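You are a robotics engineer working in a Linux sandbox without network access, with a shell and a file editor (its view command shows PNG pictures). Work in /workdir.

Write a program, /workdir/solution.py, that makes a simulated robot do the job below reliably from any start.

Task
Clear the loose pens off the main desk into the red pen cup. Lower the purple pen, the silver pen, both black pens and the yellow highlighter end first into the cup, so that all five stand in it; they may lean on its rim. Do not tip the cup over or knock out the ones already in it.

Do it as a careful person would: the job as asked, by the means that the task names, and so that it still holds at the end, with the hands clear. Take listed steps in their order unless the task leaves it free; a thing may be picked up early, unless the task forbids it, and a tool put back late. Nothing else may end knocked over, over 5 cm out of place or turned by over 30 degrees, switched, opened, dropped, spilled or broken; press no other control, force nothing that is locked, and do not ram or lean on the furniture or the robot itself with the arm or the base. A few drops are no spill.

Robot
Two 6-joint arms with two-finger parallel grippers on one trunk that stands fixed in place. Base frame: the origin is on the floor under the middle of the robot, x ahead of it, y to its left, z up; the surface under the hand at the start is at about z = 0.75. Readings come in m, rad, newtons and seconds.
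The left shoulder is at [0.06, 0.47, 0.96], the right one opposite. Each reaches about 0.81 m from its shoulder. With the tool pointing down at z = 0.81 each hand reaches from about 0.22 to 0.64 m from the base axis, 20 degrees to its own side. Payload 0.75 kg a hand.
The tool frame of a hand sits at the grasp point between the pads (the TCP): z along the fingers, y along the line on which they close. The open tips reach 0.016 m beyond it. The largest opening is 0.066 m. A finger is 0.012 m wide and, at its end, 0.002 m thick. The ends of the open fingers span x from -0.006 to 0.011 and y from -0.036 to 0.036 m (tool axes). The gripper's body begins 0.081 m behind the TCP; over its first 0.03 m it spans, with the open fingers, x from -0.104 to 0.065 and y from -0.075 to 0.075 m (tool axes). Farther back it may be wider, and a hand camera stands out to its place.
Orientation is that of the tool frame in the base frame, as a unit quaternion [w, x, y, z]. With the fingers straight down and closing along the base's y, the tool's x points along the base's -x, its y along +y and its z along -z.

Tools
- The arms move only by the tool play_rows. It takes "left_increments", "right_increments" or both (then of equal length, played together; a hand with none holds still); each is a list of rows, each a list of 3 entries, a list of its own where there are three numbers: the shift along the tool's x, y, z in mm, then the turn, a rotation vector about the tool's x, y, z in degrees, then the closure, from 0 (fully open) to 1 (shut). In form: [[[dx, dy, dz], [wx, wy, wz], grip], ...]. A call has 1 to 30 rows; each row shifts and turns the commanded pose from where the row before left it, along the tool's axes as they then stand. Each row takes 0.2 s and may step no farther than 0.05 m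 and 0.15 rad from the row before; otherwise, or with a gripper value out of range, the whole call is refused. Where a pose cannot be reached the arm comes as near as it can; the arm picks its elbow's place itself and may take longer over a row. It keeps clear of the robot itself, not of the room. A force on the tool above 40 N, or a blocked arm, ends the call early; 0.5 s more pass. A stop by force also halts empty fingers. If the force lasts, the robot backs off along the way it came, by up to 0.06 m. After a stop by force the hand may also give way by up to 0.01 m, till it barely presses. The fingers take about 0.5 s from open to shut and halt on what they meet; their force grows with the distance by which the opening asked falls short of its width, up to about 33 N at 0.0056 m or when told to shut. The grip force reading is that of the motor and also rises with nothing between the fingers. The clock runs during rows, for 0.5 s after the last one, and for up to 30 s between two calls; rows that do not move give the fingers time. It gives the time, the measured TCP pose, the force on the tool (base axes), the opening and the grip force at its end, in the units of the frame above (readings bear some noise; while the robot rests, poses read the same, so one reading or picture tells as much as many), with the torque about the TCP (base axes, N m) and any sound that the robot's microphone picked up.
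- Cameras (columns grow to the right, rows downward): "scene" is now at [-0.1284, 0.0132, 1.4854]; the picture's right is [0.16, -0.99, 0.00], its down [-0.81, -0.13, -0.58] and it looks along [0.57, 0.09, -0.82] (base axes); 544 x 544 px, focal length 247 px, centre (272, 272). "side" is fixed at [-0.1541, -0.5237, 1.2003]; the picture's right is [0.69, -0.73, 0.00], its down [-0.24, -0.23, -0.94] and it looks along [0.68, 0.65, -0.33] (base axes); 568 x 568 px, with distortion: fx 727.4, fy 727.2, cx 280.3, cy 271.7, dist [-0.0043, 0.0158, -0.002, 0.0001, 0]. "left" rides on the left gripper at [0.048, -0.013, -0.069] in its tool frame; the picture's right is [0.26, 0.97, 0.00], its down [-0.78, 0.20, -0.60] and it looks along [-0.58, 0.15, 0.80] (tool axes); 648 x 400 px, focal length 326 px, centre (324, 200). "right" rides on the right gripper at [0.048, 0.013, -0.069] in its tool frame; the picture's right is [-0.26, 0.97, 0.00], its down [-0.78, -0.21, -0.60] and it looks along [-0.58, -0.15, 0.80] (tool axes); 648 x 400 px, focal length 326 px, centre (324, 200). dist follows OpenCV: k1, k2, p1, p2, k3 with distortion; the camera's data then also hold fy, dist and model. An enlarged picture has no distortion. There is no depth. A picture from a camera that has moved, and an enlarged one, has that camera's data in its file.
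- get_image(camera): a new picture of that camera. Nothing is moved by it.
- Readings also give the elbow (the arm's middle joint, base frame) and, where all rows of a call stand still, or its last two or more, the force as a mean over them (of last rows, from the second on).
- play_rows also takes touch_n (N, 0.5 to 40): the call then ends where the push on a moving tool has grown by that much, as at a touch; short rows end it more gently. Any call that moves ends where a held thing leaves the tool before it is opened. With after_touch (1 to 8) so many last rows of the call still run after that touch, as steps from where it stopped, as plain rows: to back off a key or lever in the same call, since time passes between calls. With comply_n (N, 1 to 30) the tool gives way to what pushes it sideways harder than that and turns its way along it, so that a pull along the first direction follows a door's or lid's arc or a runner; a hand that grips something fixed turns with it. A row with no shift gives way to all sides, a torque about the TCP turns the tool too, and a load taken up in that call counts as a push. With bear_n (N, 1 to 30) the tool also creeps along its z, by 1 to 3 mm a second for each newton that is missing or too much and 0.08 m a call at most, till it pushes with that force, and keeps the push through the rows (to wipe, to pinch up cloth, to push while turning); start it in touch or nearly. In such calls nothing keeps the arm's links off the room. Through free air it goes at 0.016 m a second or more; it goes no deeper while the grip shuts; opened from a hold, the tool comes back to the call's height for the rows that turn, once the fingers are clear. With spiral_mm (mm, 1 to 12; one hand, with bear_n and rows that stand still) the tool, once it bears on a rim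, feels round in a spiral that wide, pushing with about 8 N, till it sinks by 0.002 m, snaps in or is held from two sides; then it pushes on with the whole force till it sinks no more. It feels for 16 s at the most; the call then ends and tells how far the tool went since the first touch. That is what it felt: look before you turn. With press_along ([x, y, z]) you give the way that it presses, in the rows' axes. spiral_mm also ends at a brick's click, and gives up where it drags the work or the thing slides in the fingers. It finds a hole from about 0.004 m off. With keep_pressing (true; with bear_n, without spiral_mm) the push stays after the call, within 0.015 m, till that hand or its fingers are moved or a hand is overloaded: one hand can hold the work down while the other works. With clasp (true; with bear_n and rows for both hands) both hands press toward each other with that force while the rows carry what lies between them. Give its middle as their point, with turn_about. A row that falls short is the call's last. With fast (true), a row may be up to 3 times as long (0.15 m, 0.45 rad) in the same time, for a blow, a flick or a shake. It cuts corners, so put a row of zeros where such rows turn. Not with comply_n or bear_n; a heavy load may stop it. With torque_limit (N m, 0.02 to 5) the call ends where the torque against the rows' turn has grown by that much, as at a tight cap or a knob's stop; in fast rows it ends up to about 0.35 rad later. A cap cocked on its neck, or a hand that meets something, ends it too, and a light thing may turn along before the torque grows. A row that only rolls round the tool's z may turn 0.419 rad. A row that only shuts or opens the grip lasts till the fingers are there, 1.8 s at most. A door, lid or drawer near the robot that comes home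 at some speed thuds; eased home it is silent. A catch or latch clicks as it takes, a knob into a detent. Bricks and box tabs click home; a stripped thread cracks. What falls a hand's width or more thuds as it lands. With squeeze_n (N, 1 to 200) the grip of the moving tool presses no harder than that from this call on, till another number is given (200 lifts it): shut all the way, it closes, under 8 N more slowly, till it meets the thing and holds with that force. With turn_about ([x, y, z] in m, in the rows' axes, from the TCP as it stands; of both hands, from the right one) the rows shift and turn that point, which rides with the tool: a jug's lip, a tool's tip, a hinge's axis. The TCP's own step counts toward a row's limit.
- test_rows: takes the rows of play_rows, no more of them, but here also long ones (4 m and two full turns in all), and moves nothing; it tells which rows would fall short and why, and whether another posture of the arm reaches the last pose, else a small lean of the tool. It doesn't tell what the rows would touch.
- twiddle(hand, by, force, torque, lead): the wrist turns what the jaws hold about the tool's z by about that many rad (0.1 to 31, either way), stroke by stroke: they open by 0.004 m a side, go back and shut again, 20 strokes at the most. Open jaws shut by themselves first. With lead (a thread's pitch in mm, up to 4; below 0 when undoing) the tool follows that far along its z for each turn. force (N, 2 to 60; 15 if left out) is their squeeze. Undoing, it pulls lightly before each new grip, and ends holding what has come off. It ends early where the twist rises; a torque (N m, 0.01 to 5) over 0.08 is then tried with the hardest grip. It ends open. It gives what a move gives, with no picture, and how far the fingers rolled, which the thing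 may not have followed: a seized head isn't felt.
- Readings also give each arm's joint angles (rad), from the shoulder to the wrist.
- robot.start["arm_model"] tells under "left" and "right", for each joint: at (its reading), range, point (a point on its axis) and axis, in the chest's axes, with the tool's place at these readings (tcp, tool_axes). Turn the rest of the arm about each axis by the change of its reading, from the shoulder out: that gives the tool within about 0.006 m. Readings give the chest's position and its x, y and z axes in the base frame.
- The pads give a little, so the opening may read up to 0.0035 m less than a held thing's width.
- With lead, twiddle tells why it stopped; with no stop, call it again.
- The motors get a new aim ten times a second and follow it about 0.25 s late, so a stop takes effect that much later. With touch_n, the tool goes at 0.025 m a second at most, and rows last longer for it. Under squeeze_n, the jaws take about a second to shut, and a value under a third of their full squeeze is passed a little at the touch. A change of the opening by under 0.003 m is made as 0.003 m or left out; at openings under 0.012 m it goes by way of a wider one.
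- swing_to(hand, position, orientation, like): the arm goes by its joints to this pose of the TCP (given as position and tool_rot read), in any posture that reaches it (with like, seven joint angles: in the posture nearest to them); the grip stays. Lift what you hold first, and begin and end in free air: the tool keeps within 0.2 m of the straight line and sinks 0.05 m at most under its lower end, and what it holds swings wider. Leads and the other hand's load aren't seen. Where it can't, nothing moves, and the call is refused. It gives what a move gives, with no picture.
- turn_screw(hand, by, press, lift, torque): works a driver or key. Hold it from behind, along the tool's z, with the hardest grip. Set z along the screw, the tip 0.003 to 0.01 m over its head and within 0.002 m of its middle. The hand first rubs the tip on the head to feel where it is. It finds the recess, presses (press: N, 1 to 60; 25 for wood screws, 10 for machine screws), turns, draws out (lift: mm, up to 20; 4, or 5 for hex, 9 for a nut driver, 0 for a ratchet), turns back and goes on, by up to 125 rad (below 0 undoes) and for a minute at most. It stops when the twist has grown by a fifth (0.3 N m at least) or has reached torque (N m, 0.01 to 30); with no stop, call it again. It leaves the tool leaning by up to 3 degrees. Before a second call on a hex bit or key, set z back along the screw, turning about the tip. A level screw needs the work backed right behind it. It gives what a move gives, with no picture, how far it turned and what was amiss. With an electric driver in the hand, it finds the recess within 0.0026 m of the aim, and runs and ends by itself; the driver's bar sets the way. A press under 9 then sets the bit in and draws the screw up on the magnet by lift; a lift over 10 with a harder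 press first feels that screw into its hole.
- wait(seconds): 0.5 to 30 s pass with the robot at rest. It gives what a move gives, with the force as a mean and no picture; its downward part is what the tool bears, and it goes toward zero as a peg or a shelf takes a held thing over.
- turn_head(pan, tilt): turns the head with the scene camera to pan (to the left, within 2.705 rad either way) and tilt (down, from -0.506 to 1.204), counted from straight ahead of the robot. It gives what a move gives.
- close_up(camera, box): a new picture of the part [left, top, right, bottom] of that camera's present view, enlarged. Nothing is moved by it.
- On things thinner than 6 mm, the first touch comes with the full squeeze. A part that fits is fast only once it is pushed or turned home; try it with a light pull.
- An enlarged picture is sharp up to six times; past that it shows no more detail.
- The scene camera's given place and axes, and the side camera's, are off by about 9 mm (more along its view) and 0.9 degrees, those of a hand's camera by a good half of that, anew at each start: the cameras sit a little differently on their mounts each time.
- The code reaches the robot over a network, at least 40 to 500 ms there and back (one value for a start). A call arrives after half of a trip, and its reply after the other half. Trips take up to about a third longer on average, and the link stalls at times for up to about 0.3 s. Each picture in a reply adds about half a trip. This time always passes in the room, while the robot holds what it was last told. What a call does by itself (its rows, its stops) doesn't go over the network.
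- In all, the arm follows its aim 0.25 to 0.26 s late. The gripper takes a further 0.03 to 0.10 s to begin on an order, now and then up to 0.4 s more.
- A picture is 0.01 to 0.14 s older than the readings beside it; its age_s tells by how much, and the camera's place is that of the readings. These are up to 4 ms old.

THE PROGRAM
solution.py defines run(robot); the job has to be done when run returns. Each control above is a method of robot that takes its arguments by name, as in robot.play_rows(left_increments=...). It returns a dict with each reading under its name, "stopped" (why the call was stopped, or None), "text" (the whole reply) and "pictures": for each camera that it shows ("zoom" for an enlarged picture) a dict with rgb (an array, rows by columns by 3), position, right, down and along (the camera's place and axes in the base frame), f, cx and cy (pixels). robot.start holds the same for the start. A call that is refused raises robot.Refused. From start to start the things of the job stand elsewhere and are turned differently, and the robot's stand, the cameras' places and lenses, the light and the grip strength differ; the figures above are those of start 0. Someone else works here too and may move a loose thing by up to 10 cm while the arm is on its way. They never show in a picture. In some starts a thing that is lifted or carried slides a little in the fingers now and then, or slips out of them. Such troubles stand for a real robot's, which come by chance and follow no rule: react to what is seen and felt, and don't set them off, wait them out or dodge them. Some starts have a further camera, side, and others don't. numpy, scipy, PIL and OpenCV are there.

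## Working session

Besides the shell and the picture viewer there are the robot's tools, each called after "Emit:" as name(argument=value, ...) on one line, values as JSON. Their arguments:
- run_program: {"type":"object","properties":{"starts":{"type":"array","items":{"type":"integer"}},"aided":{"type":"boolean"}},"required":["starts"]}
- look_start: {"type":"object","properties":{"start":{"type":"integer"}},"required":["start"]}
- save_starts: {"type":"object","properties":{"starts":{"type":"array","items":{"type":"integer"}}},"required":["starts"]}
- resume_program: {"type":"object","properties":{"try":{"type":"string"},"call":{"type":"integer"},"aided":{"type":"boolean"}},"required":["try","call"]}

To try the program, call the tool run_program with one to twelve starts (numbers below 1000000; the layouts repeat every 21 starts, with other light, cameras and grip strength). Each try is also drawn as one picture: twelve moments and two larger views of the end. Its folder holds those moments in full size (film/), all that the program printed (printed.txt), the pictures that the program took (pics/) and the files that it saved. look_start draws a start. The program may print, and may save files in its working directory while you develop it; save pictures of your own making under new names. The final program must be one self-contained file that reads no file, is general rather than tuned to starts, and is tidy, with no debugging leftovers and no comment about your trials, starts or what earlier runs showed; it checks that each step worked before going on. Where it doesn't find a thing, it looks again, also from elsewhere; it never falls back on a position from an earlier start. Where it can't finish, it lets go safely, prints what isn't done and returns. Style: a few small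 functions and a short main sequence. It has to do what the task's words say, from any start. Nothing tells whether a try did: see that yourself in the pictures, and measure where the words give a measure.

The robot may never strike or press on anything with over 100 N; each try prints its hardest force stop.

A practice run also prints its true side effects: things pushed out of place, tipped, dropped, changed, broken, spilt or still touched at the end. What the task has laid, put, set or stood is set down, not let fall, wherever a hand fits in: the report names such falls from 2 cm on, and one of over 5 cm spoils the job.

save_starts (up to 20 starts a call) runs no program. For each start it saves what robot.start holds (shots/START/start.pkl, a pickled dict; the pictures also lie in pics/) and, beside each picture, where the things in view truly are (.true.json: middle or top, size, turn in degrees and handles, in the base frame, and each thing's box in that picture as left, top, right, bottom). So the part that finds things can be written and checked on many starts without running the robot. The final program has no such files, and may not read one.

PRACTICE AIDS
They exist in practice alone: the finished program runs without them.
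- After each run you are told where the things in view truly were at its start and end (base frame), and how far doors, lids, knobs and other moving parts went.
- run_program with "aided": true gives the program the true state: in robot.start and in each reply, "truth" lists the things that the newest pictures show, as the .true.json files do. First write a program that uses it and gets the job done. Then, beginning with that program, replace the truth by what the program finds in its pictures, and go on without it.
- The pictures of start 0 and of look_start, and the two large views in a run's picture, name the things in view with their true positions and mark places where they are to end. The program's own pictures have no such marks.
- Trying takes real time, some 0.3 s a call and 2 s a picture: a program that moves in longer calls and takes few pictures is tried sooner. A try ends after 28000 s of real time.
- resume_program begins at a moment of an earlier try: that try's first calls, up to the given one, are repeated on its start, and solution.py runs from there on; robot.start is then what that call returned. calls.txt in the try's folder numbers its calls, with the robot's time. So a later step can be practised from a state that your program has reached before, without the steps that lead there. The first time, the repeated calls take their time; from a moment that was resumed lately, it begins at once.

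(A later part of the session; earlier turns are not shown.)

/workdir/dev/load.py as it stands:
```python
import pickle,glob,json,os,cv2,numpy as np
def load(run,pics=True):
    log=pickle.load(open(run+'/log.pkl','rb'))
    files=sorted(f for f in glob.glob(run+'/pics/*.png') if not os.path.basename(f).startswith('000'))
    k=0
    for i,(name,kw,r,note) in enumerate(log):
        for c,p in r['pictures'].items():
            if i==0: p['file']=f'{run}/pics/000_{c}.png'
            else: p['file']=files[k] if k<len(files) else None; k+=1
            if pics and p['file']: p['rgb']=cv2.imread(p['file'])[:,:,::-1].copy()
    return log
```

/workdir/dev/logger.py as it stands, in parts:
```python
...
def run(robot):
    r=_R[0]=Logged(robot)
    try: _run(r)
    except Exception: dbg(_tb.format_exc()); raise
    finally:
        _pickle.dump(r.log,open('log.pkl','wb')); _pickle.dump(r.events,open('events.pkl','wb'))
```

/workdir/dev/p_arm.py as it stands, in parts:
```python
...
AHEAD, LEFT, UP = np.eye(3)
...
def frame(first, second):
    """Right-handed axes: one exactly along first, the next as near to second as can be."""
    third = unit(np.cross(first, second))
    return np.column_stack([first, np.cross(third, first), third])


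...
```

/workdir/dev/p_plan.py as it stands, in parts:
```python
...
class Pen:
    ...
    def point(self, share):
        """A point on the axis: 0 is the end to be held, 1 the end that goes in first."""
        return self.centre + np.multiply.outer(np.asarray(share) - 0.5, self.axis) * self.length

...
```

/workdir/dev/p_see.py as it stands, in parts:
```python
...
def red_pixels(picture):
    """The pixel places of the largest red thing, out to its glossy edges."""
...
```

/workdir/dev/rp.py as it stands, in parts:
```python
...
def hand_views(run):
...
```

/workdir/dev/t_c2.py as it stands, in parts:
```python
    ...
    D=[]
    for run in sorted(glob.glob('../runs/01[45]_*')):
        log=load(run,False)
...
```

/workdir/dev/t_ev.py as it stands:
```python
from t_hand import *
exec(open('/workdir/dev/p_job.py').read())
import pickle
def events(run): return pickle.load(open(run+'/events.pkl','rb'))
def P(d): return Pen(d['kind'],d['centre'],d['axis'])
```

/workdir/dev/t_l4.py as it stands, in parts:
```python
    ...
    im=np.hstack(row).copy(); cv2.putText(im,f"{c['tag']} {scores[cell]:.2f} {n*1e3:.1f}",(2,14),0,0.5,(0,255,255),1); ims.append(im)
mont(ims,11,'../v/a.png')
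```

```bash
cd /workdir; cat runs/016_start145/dbg.txt | cut -c1-260; cat dev/tags.py
```

```text
SURVEY t 11 cup [556, 46] ypsbb true [568, 41] []
PLAN purple left stub 25 tilt 10 roll -13 at [0.54  0.171] az 92 cost 8.7 call 9
   lift [51, 40]   offset [16, -2, 0] p7
 |p9 0.99[-9, -14] -3d |p10 0.98[-1, 0] -0d |p11 0.95[2, 2] -0d |down 4 [2, -3, 7] F-4 |p12 0.92[-3, 1] -0d |seat [0.9, -4.0, -4.0] F4 gap 0.009
   p13 held 0.97 d [-2, -2, -3] tip [9, 69, 160] axis [-0.23  0.09 -0.97] err [-10, 2, -5]
 |down -11 [-4, 2, -10] F-9 |released [([11, -3], 1)]
SURVEY t 114 cup [556, 47] ysbb true [568, 41] [([11, -2], 0)]
PLAN silver left stub 25 tilt 30 roll 0 at [0.456 0.158] az -128 cost 4.1 call 66
   lift [58, 40]   offset [21, -9, 0] p21
 |p23 0.94[-15, 3] -3d |p24 0.87[1, -4] -0d |p25 0.89[2, -2] -0d |down -6 [0, -1, -6] F12 |p26 0.87[4, -2] -0d |seat [-0.2, -0.2, 0.1] F10 gap 0.0092
   p27 held 0.94 d [-5, -10, -8] tip [10, 51, 151] axis [-0.18 -0.04 -0.98] err [-10, 1, -5]
 |down 47 [7, 3, 47] F-4   p28 held 0.95 d [-1, 1, -1] tip [11, 58, 159] axis [-0.19 -0.04 -0.98] err [-10, 1, -6]
  !insert call 109 pic 28: out of reach
 |down -2 [-1, -1, -2] F-5  !stow call 122 pic 28: out of reach
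SURVEY t 233 cup [561, 45] ysbb true [573, 40] [([11, -2], 0)]
PLAN silver right stub 25 tilt 30 roll 0 at [0.367 0.044] az 52 cost 4.5 call 129
   lift [105, -40]  !rehearse call 133 pic 35: the red outline is not that of the upright cup
  !stow call 133 pic 35: the red outline is not that of the upright cup
SURVEY t 257 cup [561, 45] ysbb true [573, 40] [([11, -2], 0)]
PLAN silver left stub 25 tilt 20 roll -7 at [0.368 0.045] az 52 cost 5.7 call 140
   lift [150, 80]   offset [18, -6, 0] p42
 |p44 0.89[-14, -1] -6d |p45 0.98[-4, 4] -0d |p46 0.99[2, 3] -0d |down 0 [-1, 1, 1] F-6 |p47 0.98[-3, 1] -0d |seat [-0.2, -0.8, -0.9] F8 gap 0.0091
  !stow call 168 pic 47: stopped in row 8 (left hand): the held thing left the tool; the commanded pose is now the measured one
SURVEY t 318 cup [561, 45] ysbb true [573, 40] [([11, -2], 0)]
PLAN silver left stub 25 tilt 30 roll 7 at [0.499 0.164] az -132 cost 5.1 call 175
   lift [44, 40]   offset [21, -9, 0] p54
 |p56 0.90[-16, 1] -1d |p57 0.95[-1, -4] -0d |p58 0.93[3, -3] -0d |down -4 [5, -3, -4] F11 |p59 0.86[3, -1] -0d |p60 0.96[0, 2] -1d |down -1 [4, -2, -1] F-5 |p61 0.89[0, -1] -0d |seat [0.0, -0.8, -0.7] F6 gap 0.0091
   p62 held 0.95 d [-5, -11, -8] tip [11, 51, 149] axis [-0.18 -0.05 -0.98] err [-11, 2, -5]
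 |down 41 [6, 2, 41] F-5   p63 held 0.95 d [-2, 3, -2] tip [15, 60, 156] axis [-0.19 -0.03 -0.98] err [-11, 2, -6]
  !insert call 231 pic 63: out of reach
 |down -1 [4, -2, 0] F-4  !stow call 245 pic 63: out of reach
SURVEY t 459 cup [562, 45] ysbb true [573, 40] [([12, 0], 0)]
PLAN silver left stub 25 tilt 30 roll -7 at [0.407 0.058] az 48 cost 5.4 call 252
   lift [105, 80]   offset [21, -10, 0] p70
 |p72 0.87[-10, 0] -6d |p73 0.98[-6, 6] -0d |p74 0.97[1, 1] -0d |down 9 [1, 0, 10] F-5 |p75 0.99[-7, 1] -0d  !pinch call 274 pic 75: the fingers did not close on the pen
  !pick call 274 pic 75: the fingers did not close on the pen
  !stow call 276 pic 75: the fingers did not close on the pen
SURVEY t 514 cup [561, 45] ysbb true [573, 40] [([12, 0], 0)]
PLAN silver right stub 25 tilt 30 roll 0 at [0.402 0.067] az 48 cost 5.3 call 283
   lift [60, -80]  !rehearse call 284 pic 80: the red outline is not that of the upright cup
  !stow call 284 pic 80: the red outline is not that of the upright cup
SURVEY t 534 cup [562, 45] ysbb true [573, 40] [([12, 0], 0)]
PLAN black right stub 25 tilt 30 roll 0 at [ 0.375 -0.117] az -32 cost 4.0 call 290
   lift [150, -40]  !rehearse call 291 pic 85: the red outline is not that of the upright cup
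  !stow call 291 pic 85: the red outline is not that of the upright cup
SURVEY t 555 cup [562, 45] ysbb true [573, 40] [([12, 0], 0)]
PLAN black right stub 25 tilt 20 roll 0 at [ 0.374 -0.224] az 4 cost 5.2 call 297
   lift [150, 0]  !rehearse call 298 pic 90: the red outline is not that of the upright cup
  !stow call 298 pic 90: the red outline is not that of the upright cup
SURVEY t 576 cup [561, 45] ysbb true [573, 40] [([12, 0], 0)]
PLAN black right stub 25 tilt 20 roll -7 at [ 0.493 -0.191] az 148 cost 5.7 call 304
   lift [49, -40]  !rehearse call 305 pic 95: the red outline is not that of the upright cup
  !stow call 305 pic 95: the red outline is not that of the upright cup
SURVEY t 597 cup [561, 45] ysbb true [573, 40] [([12, 0], 0)]
PLAN black right stub 25 tilt 20 roll 0 at [ 0.375 -0.117] az -32 cost 4.7 call 311
   lift [150, -40]  !rehearse call 312 pic 100: the red outline is not that of the upright cup
  !stow call 312 pic 100: the red outline is not that of the upright cup
SURVEY t 619 cup [561, 45] ysbb true [573, 40] [([12, 0], 0)]
PLAN black right stub 25 tilt 38 roll 0 at [ 0.374 -0.224] az 4 cost 4.5 call 318
   lift [150, 40]  !rehearse call 319 pic 105: the red outline is not that of the upright cup
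  !stow call 319 pic 105: the red outline is not that of the upright cup
SURVEY t 641 cup [561, 45] ysbb true [573, 40] [([12, 0], 0)]
PLAN black left stub 25 tilt 38 roll -7 at [ 0.375 -0.117] az -32 cost 7.5 call 325
   lift [105, 80]   offset [22, -13, 0] p112
 |p114 0.72[-18, -27] -5d |p115 0.71[-4, -13] -0d |p116 0.83[-1, 4] 1d |p117 0.80[-1, 2] -0d |down 8 [2, -3, 9] F-5 |p118 0.80[-10, 2] -0d |p119 0.82[0, -3] -0d |down -0 [1, -2, 2] F-3 |p120 0.80[0, 2] -0d  !pinch call 363 pic 120: the fingers did not close on
  !pick call 363 pic 120: the fingers did not close on the pen
  !stow call 365 pic 120: the fingers did not close on the pen
  !survey call 366 pic 120: stopped in row 3 (left hand): the force on the tool passed its limit at 40 N (the readings are from after the 
SURVEY t 722 cup [561, 45] ysbb true [573, 40] [([12, 0], 0)]
PLAN black right stub 25 tilt 38 roll 0 at [ 0.368 -0.132] az -28 cost 4.6 call 372
   lift [150, 0]  !rehearse call 373 pic 125: the red outline is not that of the upright cup
  !stow call 373 pic 125: the red outline is not that of the upright cup
SURVEY t 743 cup [561, 45] ysbb true [573, 40] [([12, 0], 0)]
PLAN black right stub 25 tilt 30 roll 0 at [ 0.374 -0.224] az 4 cost 4.7 call 379
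   lift [150, 0]  !rehearse call 380 pic 130: the red outline is not that of the upright cup
  !stow call 380 pic 130: the red outline is not that of the upright cup
SURVEY t 766 cup [561, 45] ysbb true [573, 40] [([12, 0], 0)]
PLAN black right stub 25 tilt 10 roll 0 at [ 0.492 -0.198] az 152 cost 5.6 call 386
   lift [50, -40]  !rehearse call 387 pic 135: the red outline is not that of the upright cup
  !stow call 387 pic 135: the red outline is not that of the upright cup
SURVEY t 787 cup [561, 45] ysbb true [573, 40] [([12, 0], 0)]
PLAN black right stub 25 tilt 30 roll 0 at [ 0.368 -0.132] az -28 cost 4.0 call 393
   lift [150, 0]  !rehearse call 394 pic 140: the red outline is not that of the upright cup
  !stow call 394 pic 140: the red outline is not that of the upright cup
SURVEY t 808 cup [561, 45] ysbb true [573, 40] [([12, 0], 0)]
PLAN black right stub 25 tilt 20 roll 0 at [ 0.374 -0.224] az 4 cost 5.2 call 400
   lift [150, 0]  !rehearse call 401 pic 145: the red outline is not that of the upright cup
  !stow call 401 pic 145: the red outline is not that of the upright cup
SURVEY t 829 cup [561, 45] ysbb true [573, 40] [([12, 0], 0)]
PLAN yellow right stub 19 tilt 30 roll 0 at [ 0.426 -0.059] az -8 cost 3.7 call 407
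   lift [148, -80]  !rehearse call 408 pic 150: the red outline is not that of the upright cup
  !stow call 408 pic 150: the red outline is not that of the upright cup
SURVEY t 851 cup [561, 45] ysbb true [573, 40] [([12, 0], 0)]
PLAN yellow left stub 19 tilt 38 roll -7 at [ 0.426 -0.059] az -8 cost 5.5 call 414
   lift [60, 40]   offset [21, -12, 0] p157
 |p159 0.73[-19, -20] -6d |p160 0.76[-6, -9] -1d |p161 0.71[-4, 4] -0d |p162 0.64[0, 2] -0d |down 8 [-1, -4, 9] F-5 |p163 0.50[-11, 2] -3d |p164 0.68[0, -2] 2d |down -0 [0, -2, 0] F-5 |p165 0.55[-2, 1] 1d |seat [-0.3, -0.7, -0.7] F9 gap 0.0139
   p166 held 0.98 d [-8, 1, -9] tip [12, 60, 148] axis [-0.14  0.02 -0.99] err [-19, -1, 4]
  !insert call 455 pic 166: out of reach
  !put_back call 457 pic 166: stopped in row 17 (left hand): the force on the tool passed its limit at 40 N (the readings are from after the
  !stow call 458 pic 166: stopped in row 17 (left hand): the force on the tool passed its limit at 40 N (the readings are from after the
SURVEY t 945 cup [562, 46] ysbb true [574, 41] [([10, -5], 0)]
PLAN yellow left stub 19 tilt 30 roll 0 at [ 0.404 -0.042] az -100 cost 4.5 call 465
   lift [60, 80]   offset [20, -8, 0] p173
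 |p175 0.83[1, -3] -5d |p176 0.90[3, -7] -0d |p177 0.88[1, -2] -0d |down 2 [3, -2, 2] F-3 |p178 0.89[-1, -1] -0d |seat [0.9, 0.8, 0.7] F6 gap 0.014
   p179 held 0.98 d [-9, 6, -10] tip [7, 64, 149] axis [-0.22  0.04 -0.98] err [-6, 1, -6]
  !insert call 495 pic 179: out of reach
 |down 1 [2, -5, 2] F-2  !stow call 510 pic 179: out of reach
SURVEY t 1052 cup [562, 46] ysbb true [574, 41] [([10, -5], 0)]
PLAN yellow left stub 19 tilt 38 roll 0 at [ 0.407 -0.045] az -96 cost 4.4 call 517
   lift [60, 40]   offset [21, -11, 0] p186
 |p188 0.87[-12, -1] -7d |p189 0.45[-18, -25] 13d |p190 0.79[-22, 7] -10d |p191 0.89[-23, 0] -0d  !pick call 533 pic 191: the pen does not stay in its place
  !stow call 534 pic 191: the pen does not stay in its place
SURVEY t 1098 cup [562, 46] ysbb true [574, 41] [([10, -5], 0)]
PLAN yellow left stub 19 tilt 30 roll 0 at [0.411 0.038] az -100 cost 3.7 call 541
   lift [105, 80]   offset [20, -9, 0] p198
 |p200 0.86[-6, 0] -2d |p201 0.89[0, -6] -0d |p202 0.89[1, -2] -0d |down 1 [-1, -2, 2] F-4 |p203 0.84[0, -2] -0d |seat [0.2, -1.4, -1.5] F8 gap 0.014
   p204 held 0.98 d [-6, -5, -8] tip [9, 54, 149] axis [-0.2  -0.03 -0.98] err [-11, 1, -1]
 |down -3 [-2, -3, -1] F-3 |released [([19, -6], 0), ([-7, -1], 4)]
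import sys; sys.path.insert(0,'/workdir/dev')
from load import *; from mont import mont
run,cols,h,*sel=sys.argv[1:]
log=load(run,False); ims=[];lab=[]; k=0
pics=[(n.get('tag',''),c,p['file']) for name,kw,r,n in log[1:] for c,p in r['pictures'].items()]
if not sel:
    print([(i,t,c) for i,(t,c,f) in enumerate(pics)]); sys.exit()
idx=[]
for s in sel:
    if s[0].isdigit():
        a,_,b=s.partition('-'); idx+=list(range(int(a),int(b or a)+1))
    else:
        t,_,c=s.partition(':'); idx+=[i for i,p in enumerate(pics) if p[0]==t and (not c or (p[1]=='zoom')==(c=='z'))]
mont([pics[i][2] for i in idx],int(cols),'v/a.png',int(h),[f'{i} {pics[i][0]}' for i in idx])
```

```bash
cd /workdir/dev; cat > t_c3.py <<'E'
from rp import *
ims=[]
for run,ks in(('016_start126',(64,69)),('016_start128',(75,80,87)),('016_start145',(35,80,85,90))):
    for k,tag,p,arm,ev in hand_views('../runs/'+run):
        if k in ks:
            im=p['rgb'][...,::-1].copy()
            try:
                px=red_pixels(p); m=np.zeros(im.shape[:2],np.uint8); m[px[:,1],px[:,0]]=1
                cv2.drawContours(im,cv2.findContours(m,cv2.RETR_LIST,cv2.CHAIN_APPROX_NONE)[0],-1,(0,255,0),1)
            except Trouble as e: print(e)
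            cv2.putText(im,f'{run[-3:]} {k}',(5,20),0,0.7,(0,0,0),2); ims.append(im)
cv2.imwrite('../v/a.png',np.vstack([np.hstack(ims[i:i+3]) for i in(0,3,6)]))
E
python3 t_c3.py
```

```text
(no output)
```

View /workdir/v/a.png

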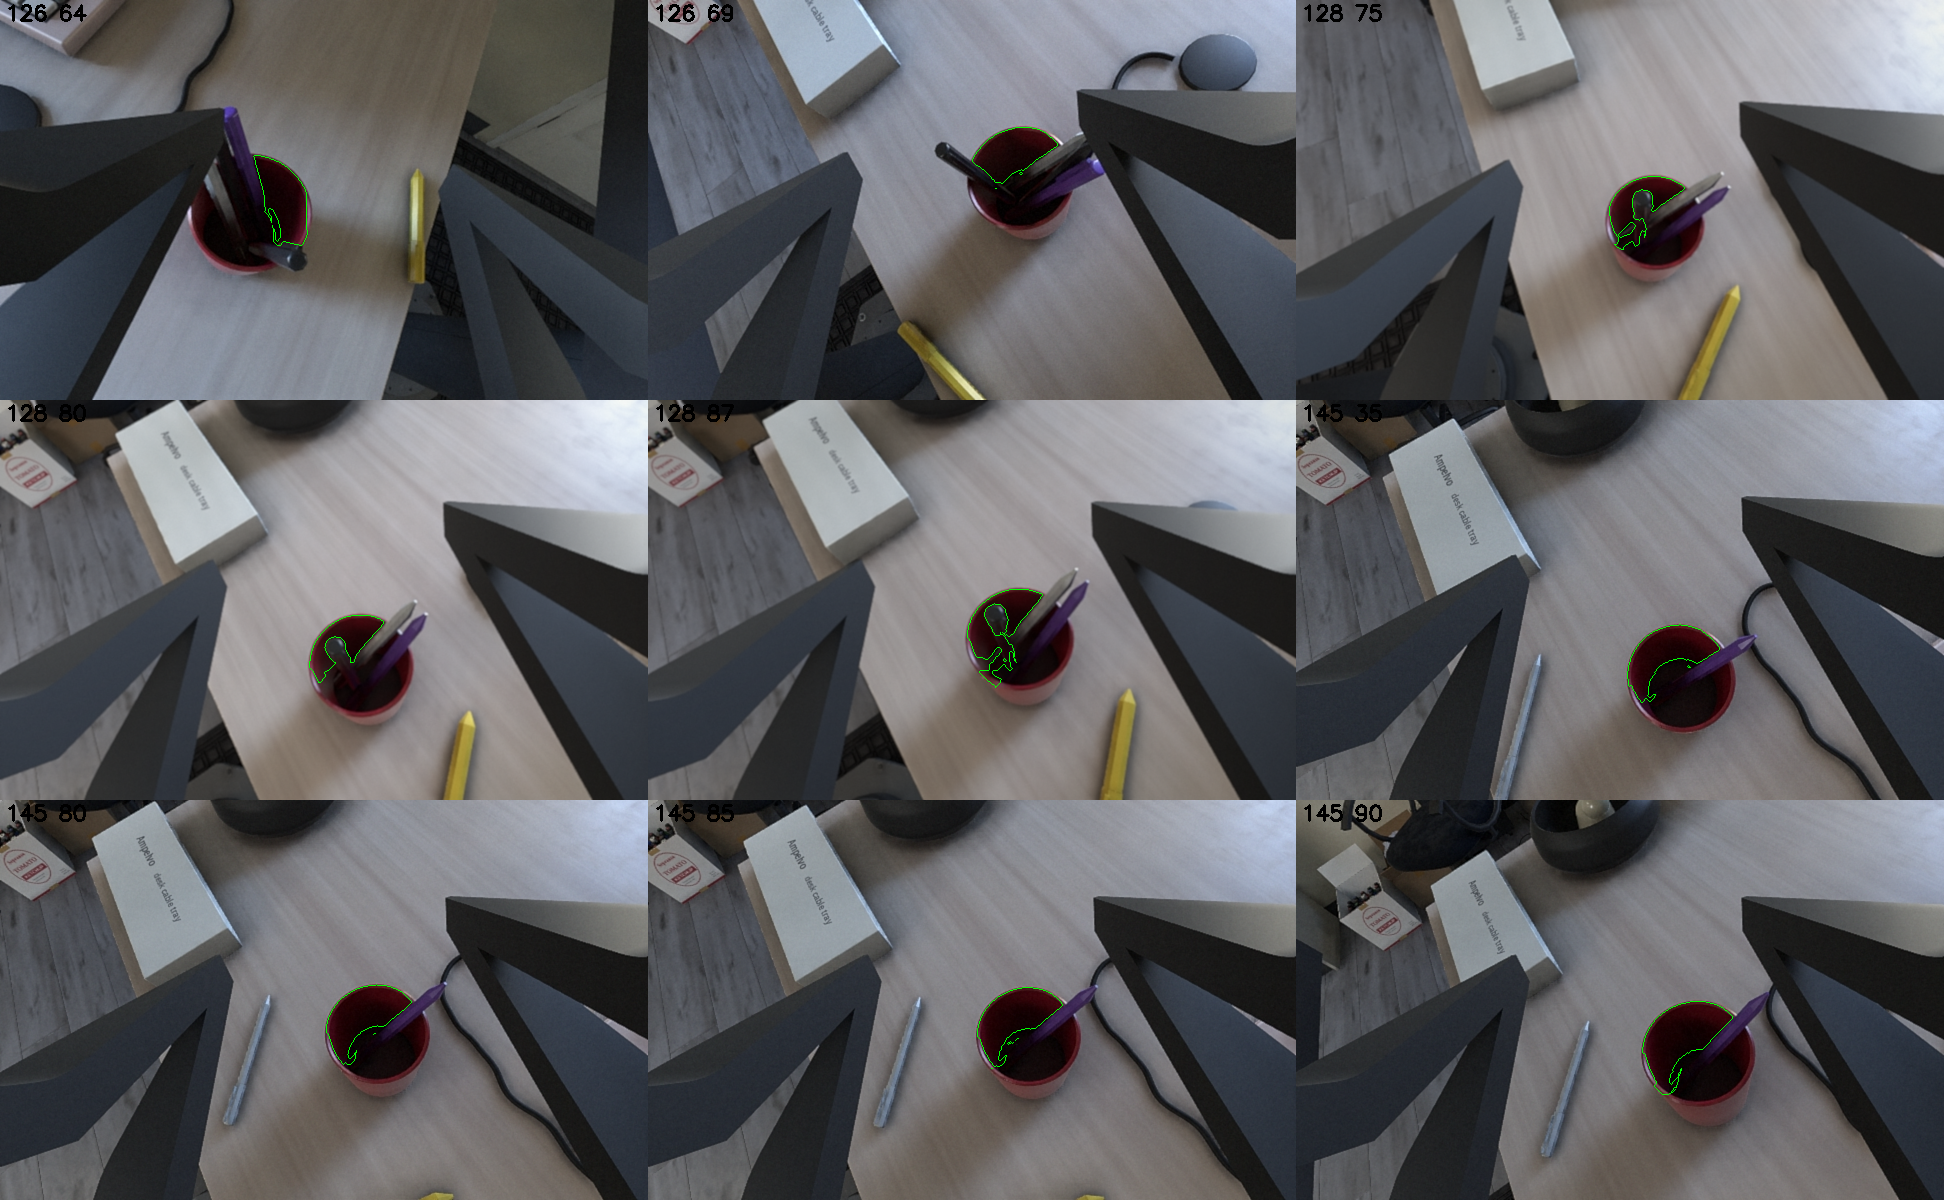

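```bash
cd /workdir; cat dev/calls.py | head -30; python3 dev/calls.py runs/016_start145 262 277; echo; python3 dev/calls.py runs/016_start145 352 368; echo;  python3 dev/calls.py runs/016_start145 453 460
```

```text
import sys; sys.path.insert(0,'/workdir/dev')
from load import *
from scipy.spatial.transform import Rotation as R
np.set_printoptions(precision=1,suppress=True,linewidth=220)
run,a,b=sys.argv[1:4]
log=load(run,False)
for i in range(int(a),min(int(b)+1,len(log))):
    name,kw,r,n=log[i]
    if 'left_position' not in r: print(i,name,kw.get('camera'),n['tag']); continue
    h=kw.get('hand') or ('left' if 'left_increments' in kw else 'right')
    rows=kw.get(h+'_increments',[]); w,x,y,z=r[h+'_tool_rot']
    print(i,name,n['tag'],h,len(rows),'cl',round(rows[-1][2],2) if rows else '',f"t {r['t']:.1f}",np.array(r[h+'_position'])*1e3,R.from_quat([x,y,z,w]).as_matrix()[:,2].round(2).tolist(),'F',np.array(r[h+'_ft_force']),'gap',r[h+'_finger_gap'],r[h+'_grasp_force'],np.delete(r[h+'_joint angles'],2).round(2).tolist(),(r['stopped'] or '')[:60])
262 play_rows move left 8 cl 0.61 t 486.3 [407.1  41.  814.3] [0.45, 0.26, -0.86] F [ 1.  -3.   3.5] gap 0.026 0.1 [1.08, 0.89, 1.09, -0.58, 1.25, 2.06] 
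263 get_image left close_in
264 play_rows move left 5 cl 0.61 t 488.4 [420.2  50.6 795.6] [0.45, 0.26, -0.86] F [ 1.7 -6.1  5.4] gap 0.026 0.1 [1.05, 0.91, 1.12, -0.59, 1.19, 2.08] 
265 get_image left close_in
266 play_rows move left 4 cl 0.61 t 490.5 [433.   60.7 794.6] [0.45, 0.25, -0.86] F [  5.2 -10.5  -6.8] gap 0.026 0.0 [1.02, 0.9, 1.14, -0.6, 1.16, 2.05] 
267 play_rows descend left 4 cl 0.61 t 492.1 [431.4  63.4 779. ] [0.44, 0.26, -0.86] F [-9.8 15.8  5.5] gap 0.026 0.0 [1.02, 0.93, 1.14, -0.6, 1.15, 2.06] 
268 play_rows descend left 4 cl 0.61 t 493.6 [432.9  63.2 778.1] [0.44, 0.26, -0.86] F [-6.7 10.   5.8] gap 0.026 0.0 [1.02, 0.93, 1.14, -0.6, 1.14, 2.06] 
269 play_rows descend left 4 cl 0.61 t 495.2 [433.2  62.6 777.6] [0.44, 0.26, -0.86] F [-1.6  0.1  4.9] gap 0.026 0.1 [1.02, 0.93, 1.13, -0.6, 1.14, 2.07] 
270 play_rows descend left 4 cl 0.61 t 496.8 [433.3  62.6 778. ] [0.44, 0.26, -0.86] F [ 0.3 -2.  -5.1] gap 0.026 0.1 [1.02, 0.93, 1.13, -0.6, 1.14, 2.07] 
271 get_image left pick
272 play_rows grip left 3 cl 0.79 t 498.6 [433.3  62.6 778.5] [0.44, 0.26, -0.86] F [ 4.8 -8.  -6.2] gap 0.014 0.1 [1.02, 0.93, 1.13, -0.6, 1.14, 2.07] 
273 play_rows move left 4 cl 0.79 t 500.2 [434.2  62.9 777.7] [0.45, 0.26, -0.86] F [-6.1 10.3  4. ] gap 0.014 0.1 [1.02, 0.93, 1.14, -0.61, 1.13, 2.08] 
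274 play_rows grip left 3 cl 1.0 t 501.6 [434.2  63.  777.2] [0.45, 0.26, -0.86] F [-5.4  8.7  3.9] gap 0.0 26.2 [1.02, 0.93, 1.14, -0.61, 1.13, 2.08] 
275 play_rows grip left 3 cl 0.61 t 503.1 [435.1  62.5 778. ] [0.45, 0.26, -0.85] F [-10.2  16.    4.4] gap 0.026 0.2 [1.02, 0.93, 1.13, -0.61, 1.13, 2.08] 
276 play_rows move left 11 cl 0.61 t 506.1 [434.8  64.6 938.5] [0.45, 0.26, -0.85] F [-2.7  4.6 -9.9] gap 0.026 0.1 [1.01, 0.71, 1.0, -0.55, 1.44, 1.86] 
277 play_rows grip left 3 cl 0.0 t 507.6 [434.8  65.1 939.6] [0.45, 0.26, -0.85] F [-2.   4.7 -8.2] gap 0.0659 0.0 [1.01, 0.71, 0.99, -0.55, 1.44, 1.86] 

352 play_rows move left 4 cl 0.61 t 694.7 [ 381.5 -143.5  804. ] [0.45, -0.44, -0.77] F [-12.1  29.3   3.7] gap 0.026 0.1 [1.16, 1.06, 0.84, -0.41, 0.64, 0.84] 
353 play_rows descend left 4 cl 0.61 t 696.3 [ 382.9 -141.7  790.5] [0.45, -0.43, -0.78] F [-9.4 20.2  5.3] gap 0.026 0.0 [1.15, 1.08, 0.83, -0.4, 0.63, 0.83] 
354 play_rows descend left 4 cl 0.61 t 697.9 [ 384.1 -142.6  786.4] [0.45, -0.43, -0.78] F [-12.1  25.8   6.1] gap 0.026 0.0 [1.15, 1.09, 0.82, -0.4, 0.63, 0.83] 
355 play_rows descend left 4 cl 0.61 t 699.4 [ 384.3 -143.   783.2] [0.45, -0.44, -0.78] F [-6.2 13.6  6.1] gap 0.026 0.1 [1.15, 1.1, 0.82, -0.4, 0.62, 0.83] 
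356 play_rows descend left 4 cl 0.61 t 701.0 [ 384.1 -142.3  777.9] [0.45, -0.43, -0.78] F [-10.   23.    7.2] gap 0.026 0.0 [1.15, 1.11, 0.82, -0.4, 0.62, 0.83] 
357 play_rows descend left 4 cl 0.61 t 702.6 [ 384.3 -142.6  775.9] [0.44, -0.43, -0.78] F [-10.6  25.3   6.7] gap 0.026 0.3 [1.15, 1.12, 0.81, -0.41, 0.62, 0.83] 
358 play_rows descend left 4 cl 0.61 t 704.2 [ 384.8 -143.7  776. ] [0.45, -0.44, -0.78] F [-12.6  25.2  10. ] gap 0.026 1.1 [1.15, 1.12, 0.81, -0.41, 0.61, 0.84] 
359 play_rows descend left 4 cl 0.61 t 705.7 [ 385.5 -144.2  778.1] [0.45, -0.44, -0.78] F [-4.2 10.6 -2.6] gap 0.026 0.0 [1.15, 1.12, 0.8, -0.41, 0.62, 0.83] 
360 get_image left pick
361 play_rows grip left 3 cl 0.79 t 707.5 [ 385.3 -145.   779.9] [0.44, -0.44, -0.78] F [-7.1 15.5 -1.6] gap 0.014 0.0 [1.15, 1.12, 0.8, -0.4, 0.63, 0.82] 
362 play_rows move left 4 cl 0.79 t 709.0 [ 385.6 -144.9  779.4] [0.44, -0.43, -0.78] F [-11.3  24.5   5.6] gap 0.014 0.0 [1.15, 1.12, 0.79, -0.4, 0.63, 0.82] 
363 play_rows grip left 3 cl 1.0 t 710.6 [ 386.3 -146.7  782.2] [0.45, -0.44, -0.78] F [-0.6  1.2  5.1] gap 0.0 26.0 [1.15, 1.12, 0.79, -0.4, 0.63, 0.82] 
364 play_rows grip left 3 cl 0.61 t 712.1 [ 386.4 -146.5  781.7] [0.45, -0.44, -0.78] F [ 0.1 -2.7  4. ] gap 0.026 0.1 [1.15, 1.12, 0.79, -0.4, 0.63, 0.82] 
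365 play_rows move left 11 cl 0.61 t 715.1 [ 386.4 -145.5  935. ] [0.45, -0.44, -0.78] F [-3.8  6.7 -8.8] gap 0.026 0.0 [1.15, 0.95, 0.61, -0.29, 0.96, 0.67] 
366 play_rows grip left 3 cl 0.0 t 716.6 [ 385.9 -146.5  939.8] [0.45, -0.45, -0.77] F [-11.   27.6  -5. ] gap 0.0659 0.1 [1.15, 0.94, 0.61, -0.28, 0.95, 0.66] stopped in row 3 (left hand): the force on the tool passed i
367 play_rows swing left 24 cl 0.0 t 722.2 [ 378.2  339.5 1035.7] [0.1, -0.32, -0.94] F [13.8 -4.8  2.3] gap 0.0659 0.0 [0.22, -0.17, 1.88, 0.3, 1.27, -1.05] 
368 close_up scene survey

453 play_rows swing left 30 cl 1.0 t 928.2 [ 611.5   99.2 1008. ] [0.26, -0.7, -0.66] F [ 30.5 -13.9   5.1] gap 0.0139 32.8 [0.43, 0.76, 0.79, 0.67, 1.03, 2.21] 
454 play_rows swing left 3 cl 1.0 t 929.5 [ 615.4  104.7 1006.9] [0.26, -0.72, -0.65] F [ 29.9 -12.4   4.3] gap 0.0139 33.3 [0.41, 0.76, 0.8, 0.71, 1.02, 2.25] 
455 close_up scene sight_held
456 play_rows move left 4 cl 1.0 t 931.7 [ 613.9  102.5 1022.2] [0.24, -0.73, -0.64] F [-31.2  11.2  -7.9] gap 0.0139 32.9 [0.41, 0.78, 0.74, 0.71, 1.07, 2.29] 
457 play_rows swing left 30 cl 1.0 t 935.7 [533.2  14.8 997. ] [0.28, -0.44, -0.85] F [-26.1  22.8  -9.6] gap 0.0133 32.8 [0.72, 0.82, 0.6, 0.16, 1.2, 1.77] stopped in row 17 (left hand): the force on the tool passed 
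458 play_rows grip left 3 cl 0.55 t 937.3 [533.6  14.9 996. ] [0.27, -0.45, -0.85] F [ 3.1 -3.6  4.1] gap 0.0302 0.1 [0.72, 0.82, 0.6, 0.17, 1.2, 1.77] 
459 play_rows grip left 3 cl 0.0 t 938.8 [533.7  15.  996.7] [0.27, -0.45, -0.85] F [-26.2  21.7  -8.8] gap 0.0659 0.0 [0.72, 0.82, 0.6, 0.17, 1.2, 1.77] 
460 play_rows swing left 29 cl 0.0 t 945.4 [ 379.   340.7 1033.6] [0.09, -0.29, -0.95] F [14.2 -4.8  4. ] gap 0.0659 0.1 [0.23, -0.16, 1.87, 0.28, 1.28, -1.04] 
```

```bash
cd /workdir; python3 dev/tags.py runs/016_start145 4 300 74 75 119 120 162 163 165 166 188 189 190 191
```

```text
(no output)
```

View /workdir/v/a.png

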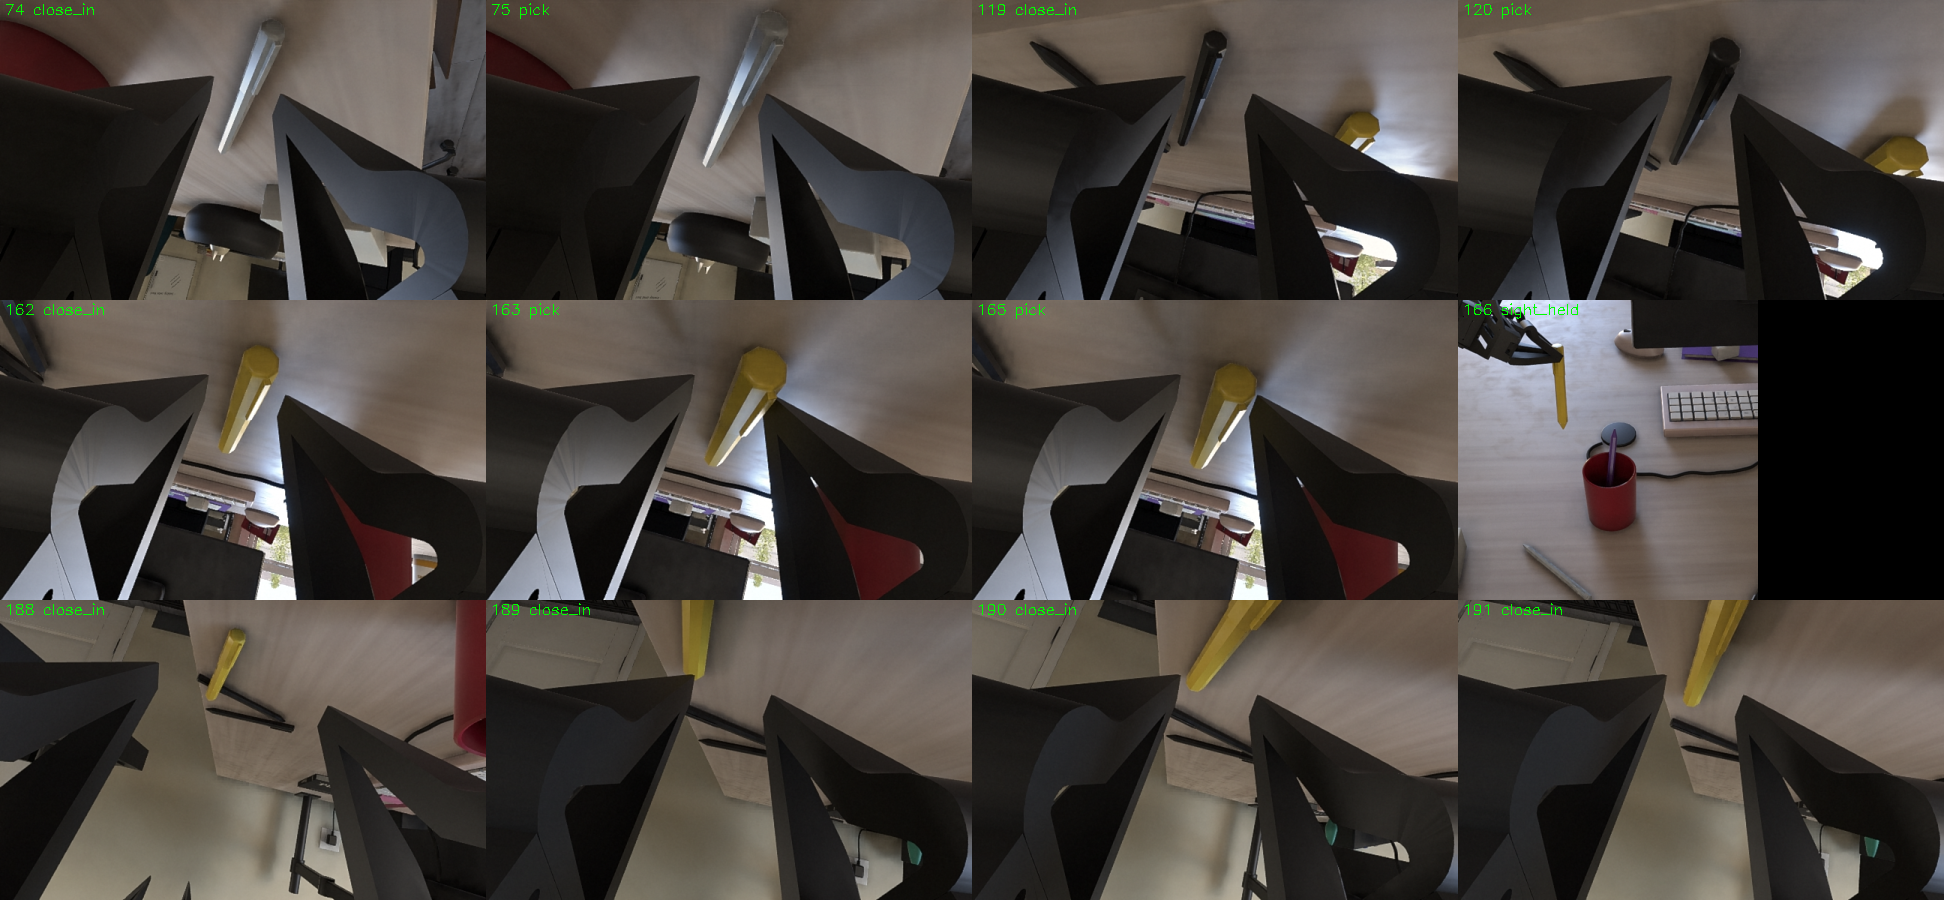

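```bash
cd /workdir/dev; cat t_lag.py; cat > t_f.py <<'E'
from rp import *
D=[]
for run in sorted(glob.glob('../runs/01[2-9]_*')):
    for name,kw,r,n in load(run,False):
        if name=='play_rows' and n['tag'] in('swing','move','grip'):
            h='left' if 'left_increments' in kw else 'right'
            D.append((r[h+'_joint angles'][3],np.linalg.norm(r[h+'_ft_force']),r[h+'_joint angles'][5]))
D=np.array(D)
for a,b in zip([.4,.7,.8,.9,1,1.1,1.3,1.6],[.7,.8,.9,1,1.1,1.3,1.6,3]):
    m=(D[:,0]>a)&(D[:,0]<=b)
    if m.any(): print(a,b,m.sum(),np.percentile(D[m,1],[50,95,100]).round())
E
python3 t_f.py; grep -ho '|down -\?[0-9]* \[[^]]*\] F-\?[0-9]* |p[0-9]* [0-9.]*\[[^]]*\] -\?[0-9]*d *[|!][a-z]* [^ ]* [^ ]* [^ ]*' ../runs/016_*/dbg.txt | awk '{print $2,$3,$4,$5,$8,$9,$11,$12,$13,$14}' | sort -n | column -c 200
```

```text
from rp import *
for run in sys.argv[1:]:
    log=load(run,False)
    for name,a,b,args,err,r in events(run):
        if name=='descend' and not err and args[3][0]==0.024:
            h=args[0]['hand']; L=[log[i][2] for i in range(a,b)]; H=args[3]
            lag=[round((l[h+'_position'][2]-args[1][2]-z)*1e3) for l,z in zip(L,H)]
            if r>0.0045: print(run[-3:],a,round(r*1e3),lag[:-1],[round(l[h+'_ft_force'][2]) for l in L[:-1]],[l[h+'_grasp_force'] for l in L[:-1]])
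0.4 0.7 61 [31. 37. 39.]
0.7 0.8 66 [23. 36. 38.]
0.8 0.9 74 [25. 34. 36.]
0.9 1 114 [20. 30. 33.]
1 1.1 157 [18. 28. 32.]
1.1 1.3 499 [13. 25. 28.]
1.3 1.6 927 [13. 22. 30.]
1.6 3 1776 [13. 18. 25.]bash: column: command not found
```

```bash
cd /workdir/dev; cat > t_lag2.py <<'E'
from rp import *
for run in sys.argv[1:]:
    log=load(run,False); E=events(run)
    for k,(name,a,b,args,err,r) in enumerate(E):
        if name=='descend' and not err and args[3][0]==0.024:
            h=args[0]['hand']; L=[log[i][2] for i in range(a,b)]; H=args[3]
            lag=[round((l[h+'_position'][2]-args[1][2]-z)*1e3) for l,z in zip(L,H)]
            t=next(e for e in E[k+1:] if e[0]=='trace_lying'); nx=next(e for e in E[k+1:] if e[0] in('pinch','descend','pick'))
            if t[5]:
                p,q=Pen(**t[3][1]),Pen(**t[5]); d=((q.point(0)-p.point(0))@frame(p.axis,np.cross(UP,p.axis))*1e3).round()[:2].astype(int).tolist()
            else: d=None
            print(run[-3:],a,p.kind[0],f'e{L[0][h+"_joint angles"][3]:.1f}','h',round(r*1e3),*lag[:-1],'|',lag[-1],d,nx[0] if nx[0]!='pinch' else ('MISS' if nx[4] else ''))
E
python3 t_lag2.py ../runs/016_*
```

```text
126 23 p e1.6 h -1 1 2 1 2 0 2 6 | 10 [3, -1] 
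126 77 s e1.8 h 0 2 1 0 -1 -1 3 7 | 11 [4, -1] 
126 133 b e2.0 h 1 1 0 0 0 0 4 8 | 13 [-2, 0] 
126 189 b e1.8 h 1 -1 -2 -1 -1 0 4 | 9 [-1, 2] 
128 24 p e1.4 h -3 1 2 2 0 0 0 4 | 8 [4, 0] 
128 83 s e1.7 h -2 1 2 1 0 -1 1 5 | 9 [6, -1] 
128 141 b e1.4 h -1 2 1 -2 1 -2 1 6 | 10 [1, 2] 
128 275 y e1.4 h -3 -1 -3 -1 -2 -1 0 4 | 8 [7, 1] 
130 25 p e1.4 h 2 1 2 5 3 3 5 9 | 14 [-10, -2] descend
130 36 p e1.4 h 0 0 2 2 3 3 3 7 | 11 [-1, 1] 
130 74 p e1.5 h 2 -1 -3 -2 -2 1 5 | 9 [-2, 0] 
130 127 s e1.4 h 0 -4 1 1 1 2 3 7 | 12 [10, 2] descend
130 138 s e1.4 h 0 2 1 1 1 1 3 7 | 11 [9, 3] 
130 195 b e2.0 h 1 1 2 2 1 2 4 8 | 12 [-2, -1] 
130 231 b e1.9 h 1 1 -1 0 -1 1 4 | 9 [-1, -1] 
130 290 b e2.3 h 2 0 2 2 2 2 5 9 | 13 [-2, 1] 
130 347 y e2.2 h 2 0 -2 -2 -2 1 5 | 9 [-8, 0] 
136 21 p e1.4 h -1 2 2 2 1 1 3 6 | 10 [0, 3] 
136 92 s e1.9 h -1 1 0 0 1 1 2 6 | 11 [6, 3] 
136 146 b e2.0 h 1 1 0 0 1 1 4 8 | 12 [-2, 0] 
136 200 b e2.3 h 2 0 0 1 1 2 6 9 | 14 [-4, 0] 
136 255 y e2.0 h 3 1 1 0 0 2 6 | 11 [-4, 0] 
136 356 y e2.0 h 4 1 1 0 1 3 7 | 11 [-7, 0] 
141 22 p e1.1 h 3 2 2 0 1 3 6 | 11 [-2, -2] 
141 77 s e1.7 h 1 -2 2 0 0 0 3 8 | 12 [0, 0] 
141 135 b e1.9 h 2 2 0 1 0 1 5 9 | 13 [-2, 1] 
141 193 b e1.5 h 2 0 -2 -1 -1 1 5 | 9 [-2, 2] 
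141 250 y e1.6 h 4 1 0 0 0 4 7 | 12 [-5, 2] 
145 24 p e1.1 h 4 3 -2 -3 -1 3 | 10 [-3, 1] 
145 81 s e1.2 h -6 2 2 0 1 1 1 2 | 5 [4, -2] 
145 154 s e1.3 h 0 2 -4 -3 -1 -1 3 7 | 12 [-3, 1] 
145 190 s e1.1 h -4 -1 2 3 2 3 6 5 | 7 [3, -1] descend
145 201 s e1.0 h -1 2 4 3 5 4 2 6 | 10 [0, -1] 
145 266 s e1.1 h 9 2 -2 1 4 | 9 [-7, 1] MISS
145 342 b e0.7 h 8 1 3 4 5 7 11 | 16 [-10, 2] descend
145 352 b e0.8 h 0 4 1 1 2 1 3 7 | 13 [0, 2] MISS
145 431 y e0.9 h 8 0 4 2 3 7 | 12 [-11, 2] descend
145 440 y e1.0 h 0 1 2 2 1 0 3 7 | 11 [-2, 1] 
145 480 y e0.8 h 2 1 6 4 2 5 6 9 | 13 [-1, -1] 
145 556 y e1.3 h 1 -1 -2 -1 -2 0 4 | 9 [0, -2] 
146 24 p e2.0 h -1 2 1 1 0 -1 3 6 | 11 [1, 0] 
146 82 s e1.7 h -1 0 -1 1 1 0 2 6 | 10 [1, 2] 
146 134 b e1.9 h 1 -1 0 1 0 1 4 8 | 12 [-2, 0] 
146 189 b e2.2 h 0 1 1 1 1 0 3 7 | 11 [-1, 0] 
146 244 y e1.9 h 6 1 1 2 2 5 9 | 13 [-9, 1] 
163 28 p e1.9 h -1 0 1 2 2 1 2 6 | 10 [2, 1] 
163 68 p e2.0 h -2 0 0 0 1 0 1 5 | 10 [3, 0] 
163 128 s e1.8 h 2 1 1 1 1 1 5 9 | 13 [5, 1] 
163 186 b e1.8 h 1 1 2 0 1 1 4 8 | 12 [0, -1] 
163 243 b e2.0 h 2 -2 0 -1 0 2 5 9 | 13 [-2, 0] 
163 299 y e1.3 h 4 -1 -2 -1 -1 3 7 | 11 [-4, 0] 
```

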